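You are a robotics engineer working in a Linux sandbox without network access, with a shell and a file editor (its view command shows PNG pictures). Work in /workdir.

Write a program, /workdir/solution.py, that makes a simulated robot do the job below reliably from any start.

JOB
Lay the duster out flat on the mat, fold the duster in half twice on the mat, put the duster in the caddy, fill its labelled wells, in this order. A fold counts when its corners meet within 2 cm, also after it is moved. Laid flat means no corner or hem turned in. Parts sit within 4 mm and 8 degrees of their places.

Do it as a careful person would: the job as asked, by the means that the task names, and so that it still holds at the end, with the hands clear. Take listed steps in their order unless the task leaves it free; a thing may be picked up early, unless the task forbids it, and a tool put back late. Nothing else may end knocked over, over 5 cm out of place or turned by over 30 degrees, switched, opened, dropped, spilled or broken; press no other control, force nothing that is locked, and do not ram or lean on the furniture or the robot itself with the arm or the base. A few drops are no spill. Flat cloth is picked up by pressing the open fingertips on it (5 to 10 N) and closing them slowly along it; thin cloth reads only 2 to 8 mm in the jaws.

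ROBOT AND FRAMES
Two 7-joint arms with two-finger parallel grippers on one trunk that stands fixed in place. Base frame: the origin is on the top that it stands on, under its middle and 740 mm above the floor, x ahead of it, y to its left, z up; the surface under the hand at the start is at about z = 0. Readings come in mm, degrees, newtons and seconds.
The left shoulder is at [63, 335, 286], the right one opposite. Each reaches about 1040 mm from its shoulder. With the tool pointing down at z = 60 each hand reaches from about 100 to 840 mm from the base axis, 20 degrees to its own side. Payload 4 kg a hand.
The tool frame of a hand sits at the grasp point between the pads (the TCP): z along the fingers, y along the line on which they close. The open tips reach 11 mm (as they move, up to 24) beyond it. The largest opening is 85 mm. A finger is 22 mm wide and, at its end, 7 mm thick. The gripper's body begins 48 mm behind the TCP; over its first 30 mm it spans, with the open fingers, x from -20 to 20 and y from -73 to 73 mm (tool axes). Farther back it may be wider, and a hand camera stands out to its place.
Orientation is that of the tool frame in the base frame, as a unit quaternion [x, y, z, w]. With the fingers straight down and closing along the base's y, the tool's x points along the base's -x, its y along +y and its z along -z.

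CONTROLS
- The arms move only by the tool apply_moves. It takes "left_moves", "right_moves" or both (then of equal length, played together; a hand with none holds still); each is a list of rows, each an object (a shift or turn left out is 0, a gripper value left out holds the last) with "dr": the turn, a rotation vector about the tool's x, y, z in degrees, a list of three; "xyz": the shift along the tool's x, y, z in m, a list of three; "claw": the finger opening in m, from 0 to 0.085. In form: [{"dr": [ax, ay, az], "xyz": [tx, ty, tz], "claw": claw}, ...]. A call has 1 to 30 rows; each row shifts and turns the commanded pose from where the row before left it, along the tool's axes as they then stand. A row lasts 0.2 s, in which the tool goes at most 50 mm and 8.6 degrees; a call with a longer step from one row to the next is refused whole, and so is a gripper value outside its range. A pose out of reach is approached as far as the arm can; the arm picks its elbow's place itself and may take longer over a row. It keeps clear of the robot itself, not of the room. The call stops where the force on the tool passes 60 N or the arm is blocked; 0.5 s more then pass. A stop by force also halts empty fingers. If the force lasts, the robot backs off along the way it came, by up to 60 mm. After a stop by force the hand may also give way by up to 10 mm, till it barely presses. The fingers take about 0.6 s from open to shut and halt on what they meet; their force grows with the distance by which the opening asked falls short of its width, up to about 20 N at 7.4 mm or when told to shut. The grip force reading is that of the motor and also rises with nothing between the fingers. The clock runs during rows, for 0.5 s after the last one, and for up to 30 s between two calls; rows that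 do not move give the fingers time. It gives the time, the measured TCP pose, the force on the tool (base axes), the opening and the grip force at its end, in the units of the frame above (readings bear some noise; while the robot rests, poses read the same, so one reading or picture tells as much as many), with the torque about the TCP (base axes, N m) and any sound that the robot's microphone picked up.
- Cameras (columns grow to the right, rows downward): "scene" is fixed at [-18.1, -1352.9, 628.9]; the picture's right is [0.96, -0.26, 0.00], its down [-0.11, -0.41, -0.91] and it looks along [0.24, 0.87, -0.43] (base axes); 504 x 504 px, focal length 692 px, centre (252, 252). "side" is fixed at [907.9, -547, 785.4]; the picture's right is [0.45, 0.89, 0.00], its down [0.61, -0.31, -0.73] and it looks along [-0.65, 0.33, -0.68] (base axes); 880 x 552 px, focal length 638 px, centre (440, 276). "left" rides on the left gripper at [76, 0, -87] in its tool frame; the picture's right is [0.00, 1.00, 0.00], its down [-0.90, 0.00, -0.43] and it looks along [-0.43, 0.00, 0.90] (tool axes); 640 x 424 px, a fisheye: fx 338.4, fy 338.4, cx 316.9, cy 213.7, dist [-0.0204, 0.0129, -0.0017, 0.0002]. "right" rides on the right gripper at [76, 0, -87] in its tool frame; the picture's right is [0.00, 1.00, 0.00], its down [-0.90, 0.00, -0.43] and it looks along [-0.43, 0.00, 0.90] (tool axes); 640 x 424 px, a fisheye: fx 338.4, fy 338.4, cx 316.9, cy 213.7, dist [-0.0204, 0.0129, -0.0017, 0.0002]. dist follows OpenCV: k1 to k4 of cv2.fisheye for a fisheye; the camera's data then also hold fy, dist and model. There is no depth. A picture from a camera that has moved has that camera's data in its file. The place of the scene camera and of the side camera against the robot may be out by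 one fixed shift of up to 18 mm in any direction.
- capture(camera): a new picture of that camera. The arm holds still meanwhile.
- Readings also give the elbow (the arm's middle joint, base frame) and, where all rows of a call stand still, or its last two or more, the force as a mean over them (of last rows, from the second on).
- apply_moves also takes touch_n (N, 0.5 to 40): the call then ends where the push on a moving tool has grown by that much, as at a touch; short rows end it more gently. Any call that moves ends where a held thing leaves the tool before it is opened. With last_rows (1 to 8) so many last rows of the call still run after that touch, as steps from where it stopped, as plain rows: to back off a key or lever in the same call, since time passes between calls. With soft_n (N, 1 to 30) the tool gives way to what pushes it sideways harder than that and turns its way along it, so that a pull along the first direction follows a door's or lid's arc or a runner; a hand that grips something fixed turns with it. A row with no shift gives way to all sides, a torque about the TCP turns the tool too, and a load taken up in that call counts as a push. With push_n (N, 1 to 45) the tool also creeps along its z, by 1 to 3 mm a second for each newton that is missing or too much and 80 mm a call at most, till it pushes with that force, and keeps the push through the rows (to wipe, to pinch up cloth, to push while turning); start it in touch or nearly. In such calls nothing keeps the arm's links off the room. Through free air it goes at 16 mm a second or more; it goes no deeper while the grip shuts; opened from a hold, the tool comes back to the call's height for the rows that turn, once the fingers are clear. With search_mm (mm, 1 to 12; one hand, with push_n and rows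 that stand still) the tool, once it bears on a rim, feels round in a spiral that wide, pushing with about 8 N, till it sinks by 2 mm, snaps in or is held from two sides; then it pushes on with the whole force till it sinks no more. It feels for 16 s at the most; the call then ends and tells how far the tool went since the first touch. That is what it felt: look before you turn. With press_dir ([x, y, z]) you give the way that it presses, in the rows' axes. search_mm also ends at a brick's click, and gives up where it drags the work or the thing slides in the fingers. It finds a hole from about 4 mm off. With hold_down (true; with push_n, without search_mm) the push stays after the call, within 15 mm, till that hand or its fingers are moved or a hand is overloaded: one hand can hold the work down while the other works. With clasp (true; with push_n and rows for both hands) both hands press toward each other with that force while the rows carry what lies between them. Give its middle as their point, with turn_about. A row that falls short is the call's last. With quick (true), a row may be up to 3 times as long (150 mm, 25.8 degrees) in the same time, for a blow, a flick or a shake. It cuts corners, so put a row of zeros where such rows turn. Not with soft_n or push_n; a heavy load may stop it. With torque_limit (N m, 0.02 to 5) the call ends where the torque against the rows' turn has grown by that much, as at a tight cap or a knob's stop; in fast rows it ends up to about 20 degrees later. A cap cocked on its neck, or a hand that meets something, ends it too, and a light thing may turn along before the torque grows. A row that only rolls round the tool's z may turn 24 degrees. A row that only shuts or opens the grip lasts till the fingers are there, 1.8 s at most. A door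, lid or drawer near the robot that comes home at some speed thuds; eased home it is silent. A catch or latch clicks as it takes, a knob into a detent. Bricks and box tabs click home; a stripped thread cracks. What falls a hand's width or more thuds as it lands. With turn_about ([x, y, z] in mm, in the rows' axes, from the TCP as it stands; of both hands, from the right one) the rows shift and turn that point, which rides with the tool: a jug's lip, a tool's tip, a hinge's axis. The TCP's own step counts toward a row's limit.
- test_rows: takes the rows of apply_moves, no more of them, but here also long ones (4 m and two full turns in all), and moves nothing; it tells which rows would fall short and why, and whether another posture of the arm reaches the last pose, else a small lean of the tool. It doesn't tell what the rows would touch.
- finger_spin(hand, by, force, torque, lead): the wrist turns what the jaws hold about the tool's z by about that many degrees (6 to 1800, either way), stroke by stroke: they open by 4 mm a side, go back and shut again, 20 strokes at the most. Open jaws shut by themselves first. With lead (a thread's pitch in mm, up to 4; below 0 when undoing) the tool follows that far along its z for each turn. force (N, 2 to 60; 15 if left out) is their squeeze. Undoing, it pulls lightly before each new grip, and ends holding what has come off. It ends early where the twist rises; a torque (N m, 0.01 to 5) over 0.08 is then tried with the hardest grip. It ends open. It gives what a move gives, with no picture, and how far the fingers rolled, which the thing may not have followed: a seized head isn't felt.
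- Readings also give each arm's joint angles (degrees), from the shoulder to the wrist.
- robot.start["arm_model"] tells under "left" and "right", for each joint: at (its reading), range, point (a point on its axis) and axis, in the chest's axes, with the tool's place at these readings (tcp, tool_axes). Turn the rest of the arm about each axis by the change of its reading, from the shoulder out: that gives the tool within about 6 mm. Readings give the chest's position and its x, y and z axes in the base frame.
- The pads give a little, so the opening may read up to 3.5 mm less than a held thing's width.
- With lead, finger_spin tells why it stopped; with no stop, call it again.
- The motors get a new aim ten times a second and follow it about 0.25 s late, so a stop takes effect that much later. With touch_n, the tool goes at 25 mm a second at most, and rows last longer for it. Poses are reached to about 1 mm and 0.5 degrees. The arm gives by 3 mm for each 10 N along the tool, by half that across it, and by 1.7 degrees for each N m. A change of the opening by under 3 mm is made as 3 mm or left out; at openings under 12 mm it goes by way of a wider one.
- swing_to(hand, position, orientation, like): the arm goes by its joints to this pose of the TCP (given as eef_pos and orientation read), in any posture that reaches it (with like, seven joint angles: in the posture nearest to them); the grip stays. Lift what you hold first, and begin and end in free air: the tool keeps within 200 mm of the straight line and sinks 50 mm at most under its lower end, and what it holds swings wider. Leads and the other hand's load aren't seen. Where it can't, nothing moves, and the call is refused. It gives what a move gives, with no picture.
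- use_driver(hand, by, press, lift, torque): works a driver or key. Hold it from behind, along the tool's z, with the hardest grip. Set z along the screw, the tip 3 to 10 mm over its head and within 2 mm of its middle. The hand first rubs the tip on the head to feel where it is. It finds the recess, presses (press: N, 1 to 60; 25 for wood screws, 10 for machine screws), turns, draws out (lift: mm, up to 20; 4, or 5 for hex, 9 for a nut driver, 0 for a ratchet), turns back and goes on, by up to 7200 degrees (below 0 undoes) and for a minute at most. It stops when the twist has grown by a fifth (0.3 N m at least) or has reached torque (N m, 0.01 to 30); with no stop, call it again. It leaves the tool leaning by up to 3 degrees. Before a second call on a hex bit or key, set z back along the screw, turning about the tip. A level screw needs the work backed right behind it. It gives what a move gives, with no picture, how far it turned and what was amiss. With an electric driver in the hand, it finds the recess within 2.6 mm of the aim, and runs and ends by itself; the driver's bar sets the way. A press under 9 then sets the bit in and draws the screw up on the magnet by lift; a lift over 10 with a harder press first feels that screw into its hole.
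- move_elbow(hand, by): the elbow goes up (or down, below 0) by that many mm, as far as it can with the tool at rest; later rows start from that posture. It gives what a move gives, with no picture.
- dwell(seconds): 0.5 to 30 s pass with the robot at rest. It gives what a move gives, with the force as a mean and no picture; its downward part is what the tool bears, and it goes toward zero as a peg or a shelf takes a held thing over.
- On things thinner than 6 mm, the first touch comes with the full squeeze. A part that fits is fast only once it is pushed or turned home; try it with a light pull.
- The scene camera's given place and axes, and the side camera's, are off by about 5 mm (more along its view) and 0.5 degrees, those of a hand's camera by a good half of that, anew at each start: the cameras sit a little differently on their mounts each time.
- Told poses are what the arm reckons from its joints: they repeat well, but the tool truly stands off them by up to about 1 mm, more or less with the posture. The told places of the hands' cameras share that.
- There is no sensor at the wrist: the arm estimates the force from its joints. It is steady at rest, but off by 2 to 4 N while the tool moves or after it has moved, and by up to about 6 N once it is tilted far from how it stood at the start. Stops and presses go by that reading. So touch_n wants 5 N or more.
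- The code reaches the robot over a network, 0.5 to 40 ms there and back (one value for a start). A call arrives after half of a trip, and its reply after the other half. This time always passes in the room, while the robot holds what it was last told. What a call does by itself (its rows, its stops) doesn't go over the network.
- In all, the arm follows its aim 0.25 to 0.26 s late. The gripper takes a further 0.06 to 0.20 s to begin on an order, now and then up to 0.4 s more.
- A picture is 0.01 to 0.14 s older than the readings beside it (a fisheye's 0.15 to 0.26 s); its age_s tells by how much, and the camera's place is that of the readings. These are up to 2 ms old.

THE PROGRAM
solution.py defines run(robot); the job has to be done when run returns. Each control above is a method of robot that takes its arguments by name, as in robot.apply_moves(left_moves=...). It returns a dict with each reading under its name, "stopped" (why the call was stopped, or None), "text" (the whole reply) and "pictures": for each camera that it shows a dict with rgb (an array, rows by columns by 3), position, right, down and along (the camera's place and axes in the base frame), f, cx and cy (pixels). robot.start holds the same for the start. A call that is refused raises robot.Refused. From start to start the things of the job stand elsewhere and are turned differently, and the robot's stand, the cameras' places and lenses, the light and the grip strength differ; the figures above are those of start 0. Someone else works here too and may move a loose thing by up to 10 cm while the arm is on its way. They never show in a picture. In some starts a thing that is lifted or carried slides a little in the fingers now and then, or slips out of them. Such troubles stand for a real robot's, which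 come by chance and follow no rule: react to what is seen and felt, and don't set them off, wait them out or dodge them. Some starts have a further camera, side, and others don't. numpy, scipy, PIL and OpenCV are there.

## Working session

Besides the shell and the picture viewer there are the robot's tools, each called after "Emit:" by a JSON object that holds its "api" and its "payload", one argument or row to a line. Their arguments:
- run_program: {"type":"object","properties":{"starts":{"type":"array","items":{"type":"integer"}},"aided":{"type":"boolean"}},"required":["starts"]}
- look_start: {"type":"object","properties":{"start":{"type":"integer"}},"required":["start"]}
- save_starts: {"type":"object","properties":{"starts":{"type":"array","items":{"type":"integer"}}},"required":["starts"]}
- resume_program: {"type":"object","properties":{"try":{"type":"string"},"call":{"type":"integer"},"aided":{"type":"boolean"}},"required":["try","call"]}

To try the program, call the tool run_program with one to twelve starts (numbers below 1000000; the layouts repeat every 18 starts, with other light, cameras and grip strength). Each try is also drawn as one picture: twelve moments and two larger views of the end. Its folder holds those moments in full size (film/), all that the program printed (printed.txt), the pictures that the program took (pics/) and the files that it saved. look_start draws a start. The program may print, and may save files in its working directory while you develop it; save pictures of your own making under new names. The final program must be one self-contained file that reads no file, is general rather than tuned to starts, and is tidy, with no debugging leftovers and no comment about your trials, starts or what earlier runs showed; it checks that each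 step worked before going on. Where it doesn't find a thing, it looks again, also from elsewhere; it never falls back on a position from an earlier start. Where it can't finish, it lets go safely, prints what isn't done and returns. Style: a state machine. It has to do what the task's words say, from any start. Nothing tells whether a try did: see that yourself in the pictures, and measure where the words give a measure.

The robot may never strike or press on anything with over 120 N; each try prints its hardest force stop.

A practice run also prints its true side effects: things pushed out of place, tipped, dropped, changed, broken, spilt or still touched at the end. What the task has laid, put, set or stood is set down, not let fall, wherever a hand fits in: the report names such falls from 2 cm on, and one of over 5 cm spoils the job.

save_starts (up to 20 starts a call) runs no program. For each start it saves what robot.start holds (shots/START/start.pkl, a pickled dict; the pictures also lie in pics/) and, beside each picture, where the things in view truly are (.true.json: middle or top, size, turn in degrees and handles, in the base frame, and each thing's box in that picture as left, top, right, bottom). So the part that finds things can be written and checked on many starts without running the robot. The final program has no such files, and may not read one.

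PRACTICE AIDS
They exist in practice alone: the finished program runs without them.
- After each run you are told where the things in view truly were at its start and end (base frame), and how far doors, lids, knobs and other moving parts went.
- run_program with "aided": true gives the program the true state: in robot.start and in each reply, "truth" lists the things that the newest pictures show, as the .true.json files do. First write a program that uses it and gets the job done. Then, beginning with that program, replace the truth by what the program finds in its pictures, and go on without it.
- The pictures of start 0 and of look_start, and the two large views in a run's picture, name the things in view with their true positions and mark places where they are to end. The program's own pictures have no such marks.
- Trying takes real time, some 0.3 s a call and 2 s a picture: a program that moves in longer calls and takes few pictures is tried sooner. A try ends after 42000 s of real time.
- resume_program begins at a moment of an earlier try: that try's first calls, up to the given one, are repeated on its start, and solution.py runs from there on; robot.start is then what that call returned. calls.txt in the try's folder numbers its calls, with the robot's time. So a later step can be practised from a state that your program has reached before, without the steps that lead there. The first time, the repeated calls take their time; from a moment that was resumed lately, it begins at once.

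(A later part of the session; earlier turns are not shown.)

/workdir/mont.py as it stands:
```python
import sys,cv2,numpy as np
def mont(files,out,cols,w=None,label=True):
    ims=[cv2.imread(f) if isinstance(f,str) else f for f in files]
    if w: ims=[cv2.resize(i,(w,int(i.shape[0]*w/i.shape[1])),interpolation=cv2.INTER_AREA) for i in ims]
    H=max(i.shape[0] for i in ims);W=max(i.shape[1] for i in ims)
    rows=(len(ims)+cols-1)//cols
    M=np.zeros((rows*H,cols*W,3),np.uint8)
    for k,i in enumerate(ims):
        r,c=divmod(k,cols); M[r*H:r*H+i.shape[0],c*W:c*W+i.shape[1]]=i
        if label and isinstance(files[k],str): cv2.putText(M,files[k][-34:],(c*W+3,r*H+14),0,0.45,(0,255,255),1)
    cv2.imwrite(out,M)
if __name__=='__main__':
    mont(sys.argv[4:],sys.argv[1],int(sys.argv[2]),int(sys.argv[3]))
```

Emit:
{"api": "run_program", "payload": {
  "starts": [0,1,2,3,5,6,7,8],
  "aided": true
}}

```text
start 0: the program ran to its end; ended at 21 s after 16 calls; force stops 0; side effects: none; picture: runs/072_start0/film.png
truly, at the start (base frame, mm): duster middle [408.0, -481.0, 17.0], its own corners [[263.0, -501.0, 12.0], [415.0, -634.0, 5.0], [525.0, -516.0, 5.0], [384.0, -338.0, 5.0]], 34% lying open; mat top [110.0, -103.0, 2.0], turned 45.0 degrees; caddy top [406.0, -480.0, 4.0], turned 48.0 degrees; caddy middle [432.0, -451.0, 13.0], turned -42.0 degrees; tool oil dropper middle [211.0, -404.0, 54.0], turned 60.0 degrees; polish tin middle [324.0, -250.0, 24.0], turned -98.0 degrees; grease stick middle [433.0, -179.0, 40.0], turned -55.0 degrees; round brush middle [311.0, -349.0, 53.0], turned -49.0 degrees; deep twenty-four socket middle [585.0, -682.0, 33.0], turned -57.0 degrees; spark plug socket middle [641.0, -623.0, 32.0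], turned -66.0 degrees; short thirty-two socket middle [524.0, -744.0, 19.0], turned 151.0 degrees; tall socket extension middle [639.0, -740.0, 63.0], turned -75.0 degrees; deep eighteen socket middle [576.0, -797.0, 33.0], turned 165.0 degrees; drive adaptor middle [705.0, -565.0, 20.0], turned -58.0 degrees; deep twenty-seven socket middle [699.0, -679.0, 33.0], turned -60.0 degrees; short twenty-four socket middle [756.0, -619.0, 19.0], turned 175.0 degrees
truly, at the end (base frame, mm): duster middle [408.0, -481.0, 17.0], its own corners [[263.0, -501.0, 12.0], [415.0, -634.0, 5.0], [525.0, -516.0, 5.0], [384.0, -338.0, 5.0]], 34% lying open; mat top [110.0, -103.0, 2.0], turned 45.0 degrees; caddy top [406.0, -480.0, 4.0], turned 48.0 degrees; caddy middle [432.0, -451.0, 13.0], turned -42.0 degrees; tool oil dropper middle [211.0, -404.0, 54.0], turned 60.0 degrees; polish tin middle [324.0, -250.0, 24.0], turned -98.0 degrees; grease stick middle [433.0, -179.0, 40.0], turned -55.0 degrees; round brush middle [311.0, -349.0, 53.0], turned -49.0 degrees

start 1: the program ran to its end; ended at 19 s after 16 calls; force stops 0; side effects: none; picture: runs/072_start1/film.png
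truly, at the start (base frame, mm): duster middle [382.0, -490.0, 17.0], its own corners [[236.0, -496.0, 12.0], [374.0, -643.0, 5.0], [495.0, -536.0, 5.0], [372.0, -345.0, 5.0]], 35% lying open; mat top [110.0, -103.0, 2.0], turned 45.0 degrees; caddy top [380.0, -489.0, 4.0], turned 42.0 degrees; caddy middle [409.0, -463.0, 13.0], turned -48.0 degrees; tool oil dropper middle [330.0, -268.0, 54.0], turned 175.0 degrees; polish tin middle [479.0, -222.0, 23.0], turned -167.0 degrees; grease stick middle [225.0, -404.0, 40.0], turned 19.0 degrees; round brush middle [272.0, -333.0, 53.0], turned -34.0 degrees; spark plug socket middle [641.0, -623.0, 32.0], turned -66.0 degrees; deep twenty-four socket middle [585.0, -682.0, 33.0], turned -57.0 degrees; drive adaptor middle [705.0, -565.0, 20.0], turned -58.0 degrees; short thirty-two socket middle [524.0, -744.0, 19.0], turned 151.0 degrees; tall socket extension middle [639.0, -740.0, 63.0], turned -75.0 degrees; deep twenty-seven socket middle [699.0, -679.0, 33.0], turned -60.0 degrees; short twenty-four socket middle [756.0, -619.0, 19.0], turned 175.0 degrees; deep eighteen socket middle [576.0, -797.0, 33.0], turned 165.0 degrees
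truly, at the end (base frame, mm): duster middle [382.0, -490.0, 17.0], its own corners [[236.0, -496.0, 12.0], [374.0, -643.0, 5.0], [495.0, -536.0, 5.0], [372.0, -345.0, 5.0]], 35% lying open; mat top [110.0, -103.0, 2.0], turned 45.0 degrees; caddy top [380.0, -489.0, 4.0], turned 42.0 degrees; caddy middle [409.0, -463.0, 13.0], turned -48.0 degrees; tool oil dropper middle [330.0, -268.0, 54.0], turned 175.0 degrees; polish tin middle [479.0, -222.0, 23.0], turned -167.0 degrees; grease stick middle [225.0, -404.0, 40.0], turned 19.0 degrees; round brush middle [272.0, -333.0, 53.0], turned -34.0 degrees

start 2: the program ran to its end; ended at 19 s after 16 calls; force stops 0; side effects: none; picture: runs/072_start2/film.png
truly, at the start (base frame, mm): duster middle [370.0, -532.0, 17.0], its own corners [[224.0, -544.0, 12.0], [368.0, -685.0, 5.0], [484.0, -574.0, 5.0], [354.0, -388.0, 5.0]], 35% lying open; mat top [110.0, -103.0, 2.0], turned 45.0 degrees; caddy top [368.0, -531.0, 4.0], turned 44.0 degrees; caddy middle [395.0, -504.0, 13.0], turned -46.0 degrees; tool oil dropper middle [241.0, -413.0, 54.0], turned 10.0 degrees; polish tin middle [388.0, -253.0, 23.0], turned 132.0 degrees; grease stick middle [215.0, -357.0, 40.0], turned 127.0 degrees; round brush middle [288.0, -325.0, 53.0], turned -67.0 degrees; deep twenty-four socket middle [584.0, -682.0, 33.0], turned -57.0 degrees; spark plug socket middle [641.0, -624.0, 32.0], turned -66.0 degrees; short thirty-two socket middle [524.0, -744.0, 19.0], turned 151.0 degrees; tall socket extension middle [638.0, -740.0, 63.0], turned -75.0 degrees; drive adaptor middle [705.0, -565.0, 20.0], turned -58.0 degrees; deep twenty-seven socket middle [698.0, -679.0, 33.0], turned -60.0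 degrees; deep eighteen socket middle [576.0, -797.0, 33.0], turned 165.0 degrees; short twenty-four socket middle [756.0, -619.0, 19.0], turned 175.0 degrees
truly, at the end (base frame, mm): duster middle [370.0, -532.0, 17.0], its own corners [[224.0, -544.0, 12.0], [368.0, -685.0, 5.0], [484.0, -574.0, 5.0], [354.0, -388.0, 5.0]], 35% lying open; mat top [110.0, -103.0, 2.0], turned 45.0 degrees; caddy top [368.0, -531.0, 4.0], turned 44.0 degrees; caddy middle [395.0, -504.0, 13.0], turned -46.0 degrees; tool oil dropper middle [241.0, -413.0, 54.0], turned 10.0 degrees; polish tin middle [388.0, -253.0, 23.0], turned 132.0 degrees; grease stick middle [215.0, -357.0, 40.0], turned 127.0 degrees; round brush middle [288.0, -325.0, 53.0], turned -67.0 degrees

start 3: the program ran to its end; ended at 20 s after 16 calls; force stops 0; side effects: none; picture: runs/072_start3/film.png
truly, at the start (base frame, mm): duster middle [456.0, -515.0, 17.0], its own corners [[326.0, -582.0, 12.0], [513.0, -657.0, 5.0], [578.0, -510.0, 5.0], [387.0, -387.0, 5.0]], 35% lying open; mat top [110.0, -103.0, 2.0], turned 45.0 degrees; caddy top [454.0, -515.0, 4.0], turned 67.0 degrees; caddy middle [469.0, -479.0, 13.0], turned -23.0 degrees; tool oil dropper middle [194.0, -448.0, 54.0], turned -1.0 degrees; polish tin middle [360.0, -206.0, 24.0], turned 28.0 degrees; grease stick middle [229.0, -393.0, 40.0], turned -55.0 degrees; round brush middle [353.0, -292.0, 53.0], turned -21.0 degrees; spark plug socket middle [641.0, -623.0, 32.0], turned -66.0 degrees; deep twenty-four socket middle [585.0, -682.0, 33.0], turned -57.0 degrees; drive adaptor middle [705.0, -565.0, 20.0], turned -58.0 degrees; short thirty-two socket middle [524.0, -744.0, 19.0], turned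 151.0 degrees; tall socket extension middle [639.0, -740.0, 63.0], turned -75.0 degrees; deep twenty-seven socket middle [699.0, -679.0, 33.0], turned -60.0 degrees; deep eighteen socket middle [576.0, -797.0, 33.0], turned 165.0 degrees
truly, at the end (base frame, mm): duster middle [456.0, -515.0, 17.0], its own corners [[326.0, -582.0, 12.0], [513.0, -657.0, 5.0], [578.0, -510.0, 5.0], [387.0, -387.0, 5.0]], 35% lying open; mat top [110.0, -103.0, 2.0], turned 45.0 degrees; caddy top [454.0, -515.0, 4.0], turned 67.0 degrees; caddy middle [469.0, -479.0, 13.0], turned -23.0 degrees; tool oil dropper middle [194.0, -448.0, 54.0], turned -1.0 degrees; polish tin middle [360.0, -206.0, 24.0], turned 28.0 degrees; grease stick middle [229.0, -393.0, 40.0], turned -55.0 degrees; round brush middle [353.0, -292.0, 53.0], turned -21.0 degrees

start 5: the program ran to its end; ended at 20 s after 16 calls; force stops 0; side effects: none; picture: runs/072_start5/film.png
truly, at the start (base frame, mm): duster middle [466.0, -448.0, 17.0], its own corners [[320.0, -467.0, 12.0], [471.0, -601.0, 5.0], [582.0, -484.0, 5.0], [443.0, -305.0, 5.0]], 35% lying open; mat top [110.0, -103.0, 2.0], turned 45.0 degrees; caddy top [463.0, -447.0, 4.0], turned 47.0 degrees; caddy middle [490.0, -419.0, 13.0], turned -43.0 degrees; tool oil dropper middle [228.0, -455.0, 54.0], turned -172.0 degrees; polish tin middle [323.0, -252.0, 24.0], turned -44.0 degrees; grease stick middle [263.0, -380.0, 40.0], turned 171.0 degrees; round brush middle [295.0, -304.0, 53.0], turned -50.0 degrees; deep twenty-four socket middle [584.0, -682.0, 33.0], turned -57.0 degrees; spark plug socket middle [641.0, -624.0, 32.0], turned -66.0 degrees; short thirty-two socket middle [524.0, -744.0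, 19.0], turned 151.0 degrees; tall socket extension middle [638.0, -740.0, 63.0], turned -75.0 degrees; drive adaptor middle [705.0, -565.0, 20.0], turned -58.0 degrees; deep eighteen socket middle [576.0, -797.0, 33.0], turned 165.0 degrees; deep twenty-seven socket middle [698.0, -679.0, 33.0], turned -60.0 degrees; short twenty-four socket middle [756.0, -619.0, 19.0], turned 175.0 degrees
truly, at the end (base frame, mm): duster middle [466.0, -448.0, 17.0], its own corners [[320.0, -467.0, 12.0], [471.0, -601.0, 5.0], [582.0, -484.0, 5.0], [443.0, -305.0, 5.0]], 35% lying open; mat top [110.0, -103.0, 2.0], turned 45.0 degrees; caddy top [463.0, -447.0, 4.0], turned 47.0 degrees; caddy middle [490.0, -419.0, 13.0], turned -43.0 degrees; tool oil dropper middle [228.0, -455.0, 54.0], turned -172.0 degrees; polish tin middle [323.0, -252.0, 24.0], turned -44.0 degrees; grease stick middle [263.0, -380.0, 40.0], turned 171.0 degrees; round brush middle [295.0, -304.0, 53.0], turned -50.0 degrees

start 6: the program ran to its end; ended at 19 s after 16 calls; force stops 0; side effects: none; picture: runs/072_start6/film.png
truly, at the start (base frame, mm): duster middle [397.0, -514.0, 17.0], its own corners [[255.0, -551.0, 12.0], [421.0, -664.0, 5.0], [517.0, -535.0, 5.0], [356.0, -374.0, 5.0]], 35% lying open; mat top [110.0, -103.0, 2.0], turned 45.0 degrees; caddy top [394.0, -513.0, 4.0], turned 54.0 degrees; caddy middle [417.0, -481.0, 13.0], turned -36.0 degrees; tool oil dropper middle [256.0, -383.0, 54.0], turned 10.0 degrees; polish tin middle [415.0, -163.0, 24.0], turned 163.0 degrees; grease stick middle [164.0, -302.0, 42.0], turned 2.0 degrees; round brush middle [323.0, -303.0, 53.0], turned -28.0 degrees; deep twenty-four socket middle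 [584.0, -682.0, 33.0], turned -57.0 degrees; short thirty-two socket middle [524.0, -744.0, 19.0], turned 151.0 degrees; tall socket extension middle [638.0, -740.0, 63.0], turned -75.0 degrees; spark plug socket middle [641.0, -624.0, 32.0], turned -66.0 degrees; deep eighteen socket middle [576.0, -797.0, 33.0], turned 165.0 degrees; deep twenty-seven socket middle [698.0, -679.0, 33.0], turned -60.0 degrees; drive adaptor middle [705.0, -565.0, 20.0], turned -58.0 degrees; short twenty-four socket middle [756.0, -619.0, 19.0], turned 175.0 degrees
truly, at the end (base frame, mm): duster middle [397.0, -514.0, 17.0], its own corners [[255.0, -551.0, 12.0], [421.0, -664.0, 5.0], [517.0, -535.0, 5.0], [356.0, -374.0, 5.0]], 35% lying open; mat top [110.0, -103.0, 2.0], turned 45.0 degrees; caddy top [394.0, -513.0, 4.0], turned 54.0 degrees; caddy middle [417.0, -481.0, 13.0], turned -36.0 degrees; tool oil dropper middle [256.0, -383.0, 54.0], turned 10.0 degrees; polish tin middle [415.0, -163.0, 24.0], turned 163.0 degrees; grease stick middle [164.0, -302.0, 42.0], turned 2.0 degrees; round brush middle [323.0, -303.0, 53.0], turned -28.0 degrees

start 7: the program ran to its end; ended at 19 s after 16 calls; force stops 0; side effects: none; picture: runs/072_start7/film.png
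truly, at the start (base frame, mm): duster middle [437.0, -494.0, 17.0], its own corners [[291.0, -505.0, 12.0], [434.0, -647.0, 5.0], [551.0, -537.0, 5.0], [423.0, -349.0, 5.0]], 35% lying open; mat top [110.0, -103.0, 2.0], turned 45.0 degrees; caddy top [435.0, -493.0, 4.0], turned 44.0 degrees; caddy middle [463.0, -466.0, 13.0], turned -46.0 degrees; tool oil dropper middle [218.0, -432.0, 54.0], turned 139.0 degrees; polish tin middle [372.0, -196.0, 24.0], turned -146.0 degrees; grease stick middle [393.0, -261.0, 40.0], turned 37.0 degrees; round brush middle [272.0, -324.0, 53.0], turned -59.0 degrees; deep twenty-four socket middle [584.0, -682.0, 33.0], turned -57.0 degrees; spark plug socket middle [641.0, -624.0, 32.0], turned -66.0 degrees; short thirty-two socket middle [524.0, -744.0, 19.0], turned 151.0 degrees
truly, at the end (base frame, mm): duster middle [437.0, -494.0, 17.0], its own corners [[291.0, -505.0, 12.0], [434.0, -647.0, 5.0], [551.0, -537.0, 5.0], [423.0, -349.0, 5.0]], 35% lying open; mat top [110.0, -103.0, 2.0], turned 45.0 degrees; caddy top [435.0, -493.0, 4.0], turned 44.0 degrees; caddy middle [463.0, -466.0, 13.0], turned -46.0 degrees; tool oil dropper middle [218.0, -432.0, 54.0], turned 139.0 degrees; polish tin middle [372.0, -196.0, 24.0], turned -146.0 degrees; grease stick middle [393.0, -261.0, 40.0], turned 37.0 degrees; round brush middle [272.0, -324.0, 53.0], turned -59.0 degrees

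start 8: the program ran to its end; ended at 19 s after 16 calls; force stops 0; side effects: none; picture: runs/072_start8/film.png
truly, at the start (base frame, mm): duster middle [383.0, -504.0, 17.0], its own corners [[239.0, -530.0, 12.0], [396.0, -656.0, 5.0], [501.0, -534.0, 5.0], [354.0, -361.0, 5.0]], 35% lying open; mat top [110.0, -103.0, 2.0], turned 45.0 degrees; caddy top [381.0, -503.0, 4.0], turned 50.0 degrees; caddy middle [406.0, -473.0, 13.0], turned -40.0 degrees; tool oil dropper middle [200.0, -438.0, 54.0], turned -49.0 degrees; polish tin middle [222.0, -360.0, 23.0], turned 78.0 degrees; grease stick middle [164.0, -401.0, 40.0], turned -56.0 degrees; round brush middle [325.0, -264.0, 53.0], turned -43.0 degrees; deep twenty-four socket middle [584.0, -682.0, 33.0], turned -57.0 degrees; short thirty-two socket middle [524.0, -744.0, 19.0], turned 151.0 degrees; tall socket extension middle [638.0, -740.0, 63.0], turned -75.0 degrees; spark plug socket middle [641.0, -624.0, 32.0], turned -66.0 degrees; deep eighteen socket middle [576.0, -797.0, 33.0], turned 165.0 degrees; deep twenty-seven socket middle [698.0, -679.0, 33.0], turned -60.0 degrees; drive adaptor middle [705.0, -565.0, 20.0], turned -58.0 degrees; short twenty-four socket middle [756.0, -619.0, 19.0], turned 175.0 degrees
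truly, at the end (base frame, mm): duster middle [383.0, -504.0, 17.0], its own corners [[239.0, -530.0, 12.0], [396.0, -656.0, 5.0], [501.0, -534.0, 5.0], [354.0, -361.0, 5.0]], 35% lying open; mat top [110.0, -103.0, 2.0], turned 45.0 degrees; caddy top [381.0, -503.0, 4.0], turned 50.0 degrees; caddy middle [406.0, -473.0, 13.0], turned -40.0 degrees; tool oil dropper middle [200.0, -438.0, 54.0], turned -49.0 degrees; polish tin middle [222.0, -360.0, 23.0], turned 78.0 degrees; grease stick middle [164.0, -401.0, 40.0], turned -56.0 degrees; round brush middle [325.0, -264.0, 53.0], turned -43.0 degrees
```

```bash
cd /workdir; cat runs/072_start0/log.txt | cut -c1-200; ls runs/072_start0/pics; cat runs/072_start0/pics/*right.json | head -30; python mont.py v/a.png 3 600 $(ls runs/072_start0/pics/*right.png | tail -6)
```

```text
#1 t=2.6 ap l [238.9 371.3 290.6] F=[ 4.2 -3.6  2.7] gap=84.5 J=[ 53  44  45  51 -29  94  26] 
     > left joints allow a turn about the tool's z of: [160.0, -210.0]
      own [[390, -173, 12], [591, -160, 5], [585, 1, 5], [360, 28, 5]] D 298/298 open 0.34 top 55.0
#2 t=5.2 ap l [-60.6 272.3 329.2] F=[0.6 0.3 0.8] gap=85.2 J=[ 90  -6  42 107   4  78  -5] 
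#2 t=5.2 ap r [467.5 101.1 135.2] F=[-0.2 -0.5  0.3] gap=85.2 J=[   3   30   10  100   -6   50 -122] 
     > left joints allow a turn about the tool's z of: [250.0, -170.0] right joints allow a turn about the tool's z of: [100.0, -360.0]
#3 capture right own [[390, -173, 12], [591, -160, 5], [585, 1, 5], [360, 28, 5]] D 298/298 open 0.34 top 55.0
#4 t=7.6 ap r [467.5 101.8 135. ] F=[-0.9  1.6  0.4] gap=85.2 J=[-41  47 -63  98  46  64 -68] 
     > right joints allow a turn about the tool's z of: [200.0, -260.0]
#5 t=10.1 ap r [468.3 101.5 300.6] F=[ 0.4 -0.3 -1. ] gap=85.2 J=[-44  38 -74  81  36  88 -50] 
     > right joints allow a turn about the tool's z of: [150.0, -250.0]
#6 capture right own [[390, -173, 12], [591, -160, 5], [585, 1, 5], [360, 28, 5]] D 298/298 open 0.34 top 55.0
#7 t=11.8 ap r [467.6 101.5 300.7] F=[ 1.5  1.1 -0.5] gap=85.2 J=[-45  50 -92  81  50  98   9] 
     > right joints allow a turn about the tool's z of: [220.0, -180.0]
#8 t=13.5 ap r [468.  101.5 134.5] F=[-0.2 -1.5 -2.8] gap=85.2 J=[-45  62 -83  98  62  80  -1] 
     > right joints allow a turn about the tool's z of: [280.0, -180.0]
#9 capture right own [[390, -173, 12], [591, -160, 5], [585, 1, 5], [360, 28, 5]] D 298/298 open 0.34 top 55.0
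#10 t=16.9 ap r [403.3   0.1 242.6] F=[ 0.  -1.1 -0.1] gap=85.2 J=[-67  31 -84 108  33  71 -72] 
     > right joints allow a turn about the tool's z of: [130.0, -290.0]
#11 capture right own [[390, -173, 12], [591, -160, 5], [585, 1, 5], [360, 28, 5]] D 298/298 open 0.34 top 55.0
#12 t=19.1 ap r [197.3   0.3 353.5] F=[-0.1 -1.3  0.1] gap=85.2 J=[ -92   20 -143  111   20   87  -99] 
     > right joints allow a turn about the tool's z of: [90.0, -330.0]
#13 capture right own [[390, -173, 12], [591, -160, 5], [585, 1, 5], [360, 28, 5]] D 298/298 open 0.34 top 55.0
#14 t=20.8 ap r [ 86.1  25.  316.5] F=[ 0.8  0.5 -1. ] gap=85.2 J=[ -79   13 -156  117   21   77  -98] 
     > right joints allow a turn about the tool's z of: [80.0, -340.0]
#15 capture right own [[390, -173, 12], [591, -160, 5], [585, 1, 5], [360, 28, 5]] D 298/298 open 0.34 top 55.0
#16 capture scene own [[390, -173, 12], [591, -160, 5], [585, 1, 5], [360, 28, 5]] D 298/298 open 0.34 top 55.0
000_left.json
000_left.png
000_right.json
000_right.png
000_scene.json
000_scene.png
000_side.json
000_side.png
004_right.json
004_right.png
007_right.json
007_right.png
011_right.json
011_right.png
014_right.json
014_right.png
016_right.json
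016_right.png
018_right.json
018_right.png
019_scene.json
019_scene.png
{"position": [392.9, -579.7, 348.8], "right": [0.0009, 1.0, -0.0017], "down": [0.902, -0.0001, 0.4318], "along": [0.4318, -0.002, -0.902], "f": 338.4, "cx": 316.9, "cy": 213.7, "fy": 338.4, "dist": [-0.0204, 0.0129, -0.0017, 0.0002], "model": "fisheye", "age_s": 0.236}{"position": [461.2, -418.3, 222.6], "right": [-0.7413, 0.6712, -0.0043], "down": [0.6047, 0.6707, 0.4296], "along": [0.2913, 0.3159, -0.903], "f": 338.4, "cx": 316.9, "cy": 213.7, "fy": 338.4, "dist": [-0.0204, 0.0129, -0.0017, 0.0002], "model": "fisheye", "age_s": 0.228}{"position": [584.3, -391.5, 387.2], "right": [-0.3831, -0.9238, 0.0016], "down": [-0.8326, 0.346, 0.4324], "along": [-0.4, 0.1644, -0.9017], "f": 338.4, "cx": 316.9, "cy": 213.7, "fy": 338.4, "dist": [-0.0204, 0.0129, -0.0017, 0.0002], "model": "fisheye", "age_s": 0.236}{"position": [564.5, -305.1, 221.2], "right": [0.7427, -0.6696, 0.0008], "down": [-0.6041, -0.6695, 0.4322], "along": [-0.2889, -0.3214, -0.9018], "f": 338.4, "cx": 316.9, "cy": 213.7, "fy": 338.4, "dist": [-0.0204, 0.0129, -0.0017, 0.0002], "model": "fisheye", "age_s": 0.232}{"position": [449.2, -441.8, 329.7], "right": [-0.7077, -0.7065, 0.0003], "down": [-0.6393, 0.6405, 0.4255], "along": [-0.3009, 0.3009, -0.905], "f": 338.4, "cx": 316.9, "cy": 213.7, "fy": 338.4, "dist": [-0.0204, 0.0129, -0.0017, 0.0002], "model": "fisheye", "age_s": 0.219}{"position": [295.0, -287.1, 450.4], "right": [-0.7088, -0.7054, 0.0006], "down": [-0.6733, 0.6768, 0.2977], "along": [-0.2103, 0.2106, -0.9547], "f": 338.4, "cx": 316.9, "cy": 213.7, "fy": 338.4, "dist": [-0.0204, 0.0129, -0.0017, 0.0002], "model": "fisheye", "age_s": 0.23}{"position": [239.0, -159.5, 419.9], "right": [-0.2629, -0.9648, 0.0014], "down": [-0.9476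, 0.2584, 0.1879], "along": [-0.1817, 0.0481, -0.9822], "f": 338.4, "cx": 316.9, "cy": 213.7, "fy": 338.4, "dist": [-0.0204, 0.0129, -0.0017, 0.0002], "model": "fisheye", "age_s": 0.242}
```

View /workdir/v/a.png

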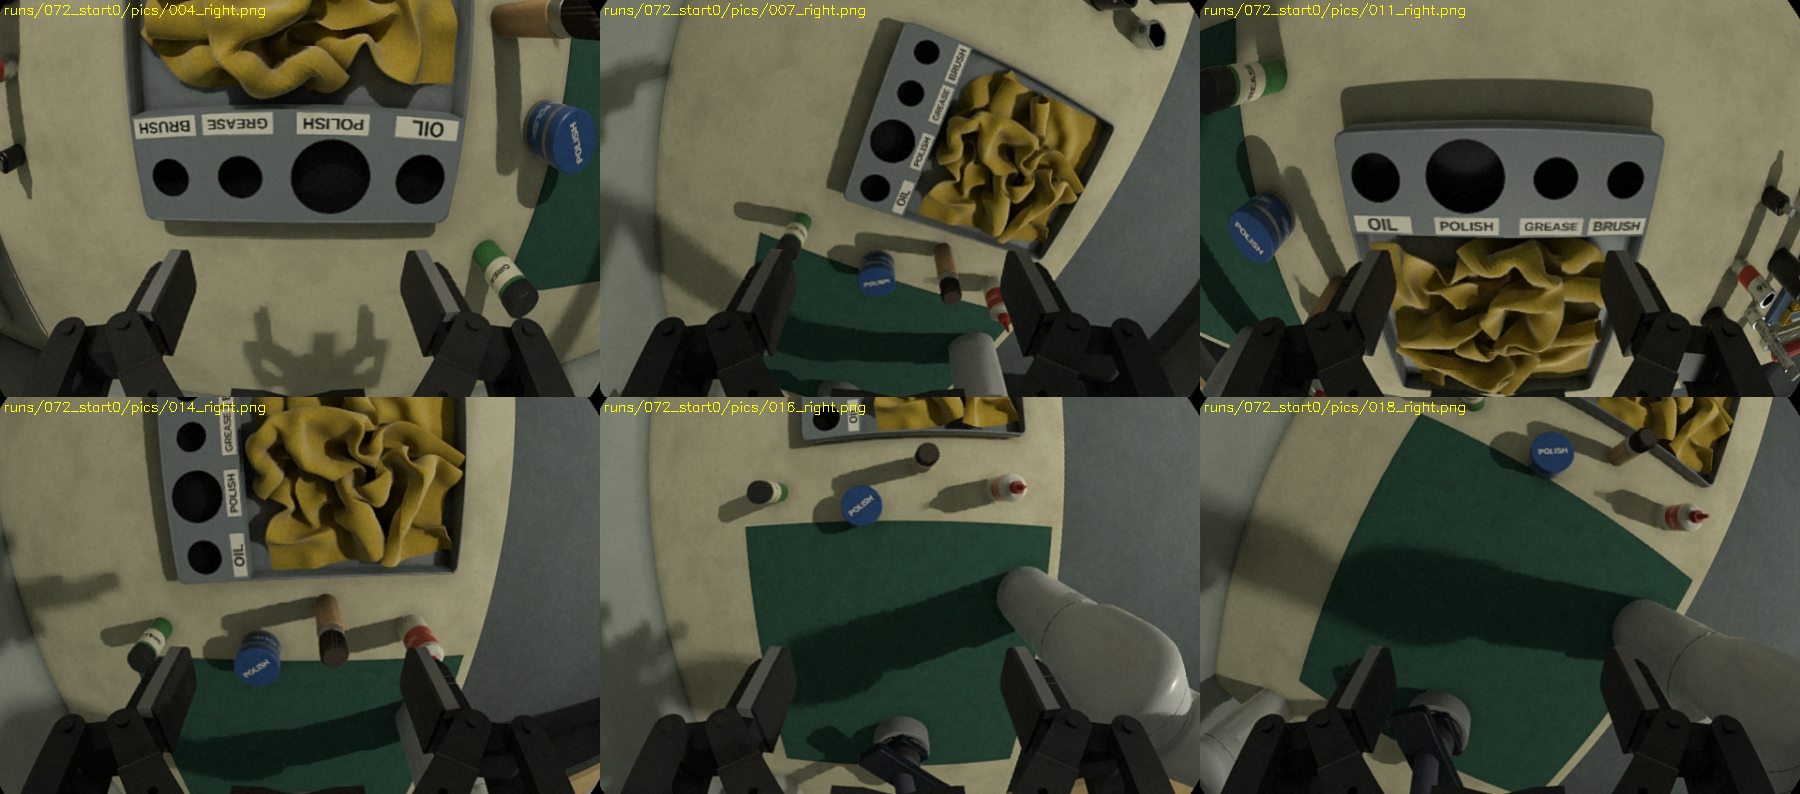

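```bash
cd /workdir; python mont.py v/a.png 4 480 $(for s in 1 2 3 5 6 7 8; do ls runs/072_start$s/pics/*right.png | tail -3 | head -2; done)
```

```text
(no output)
```

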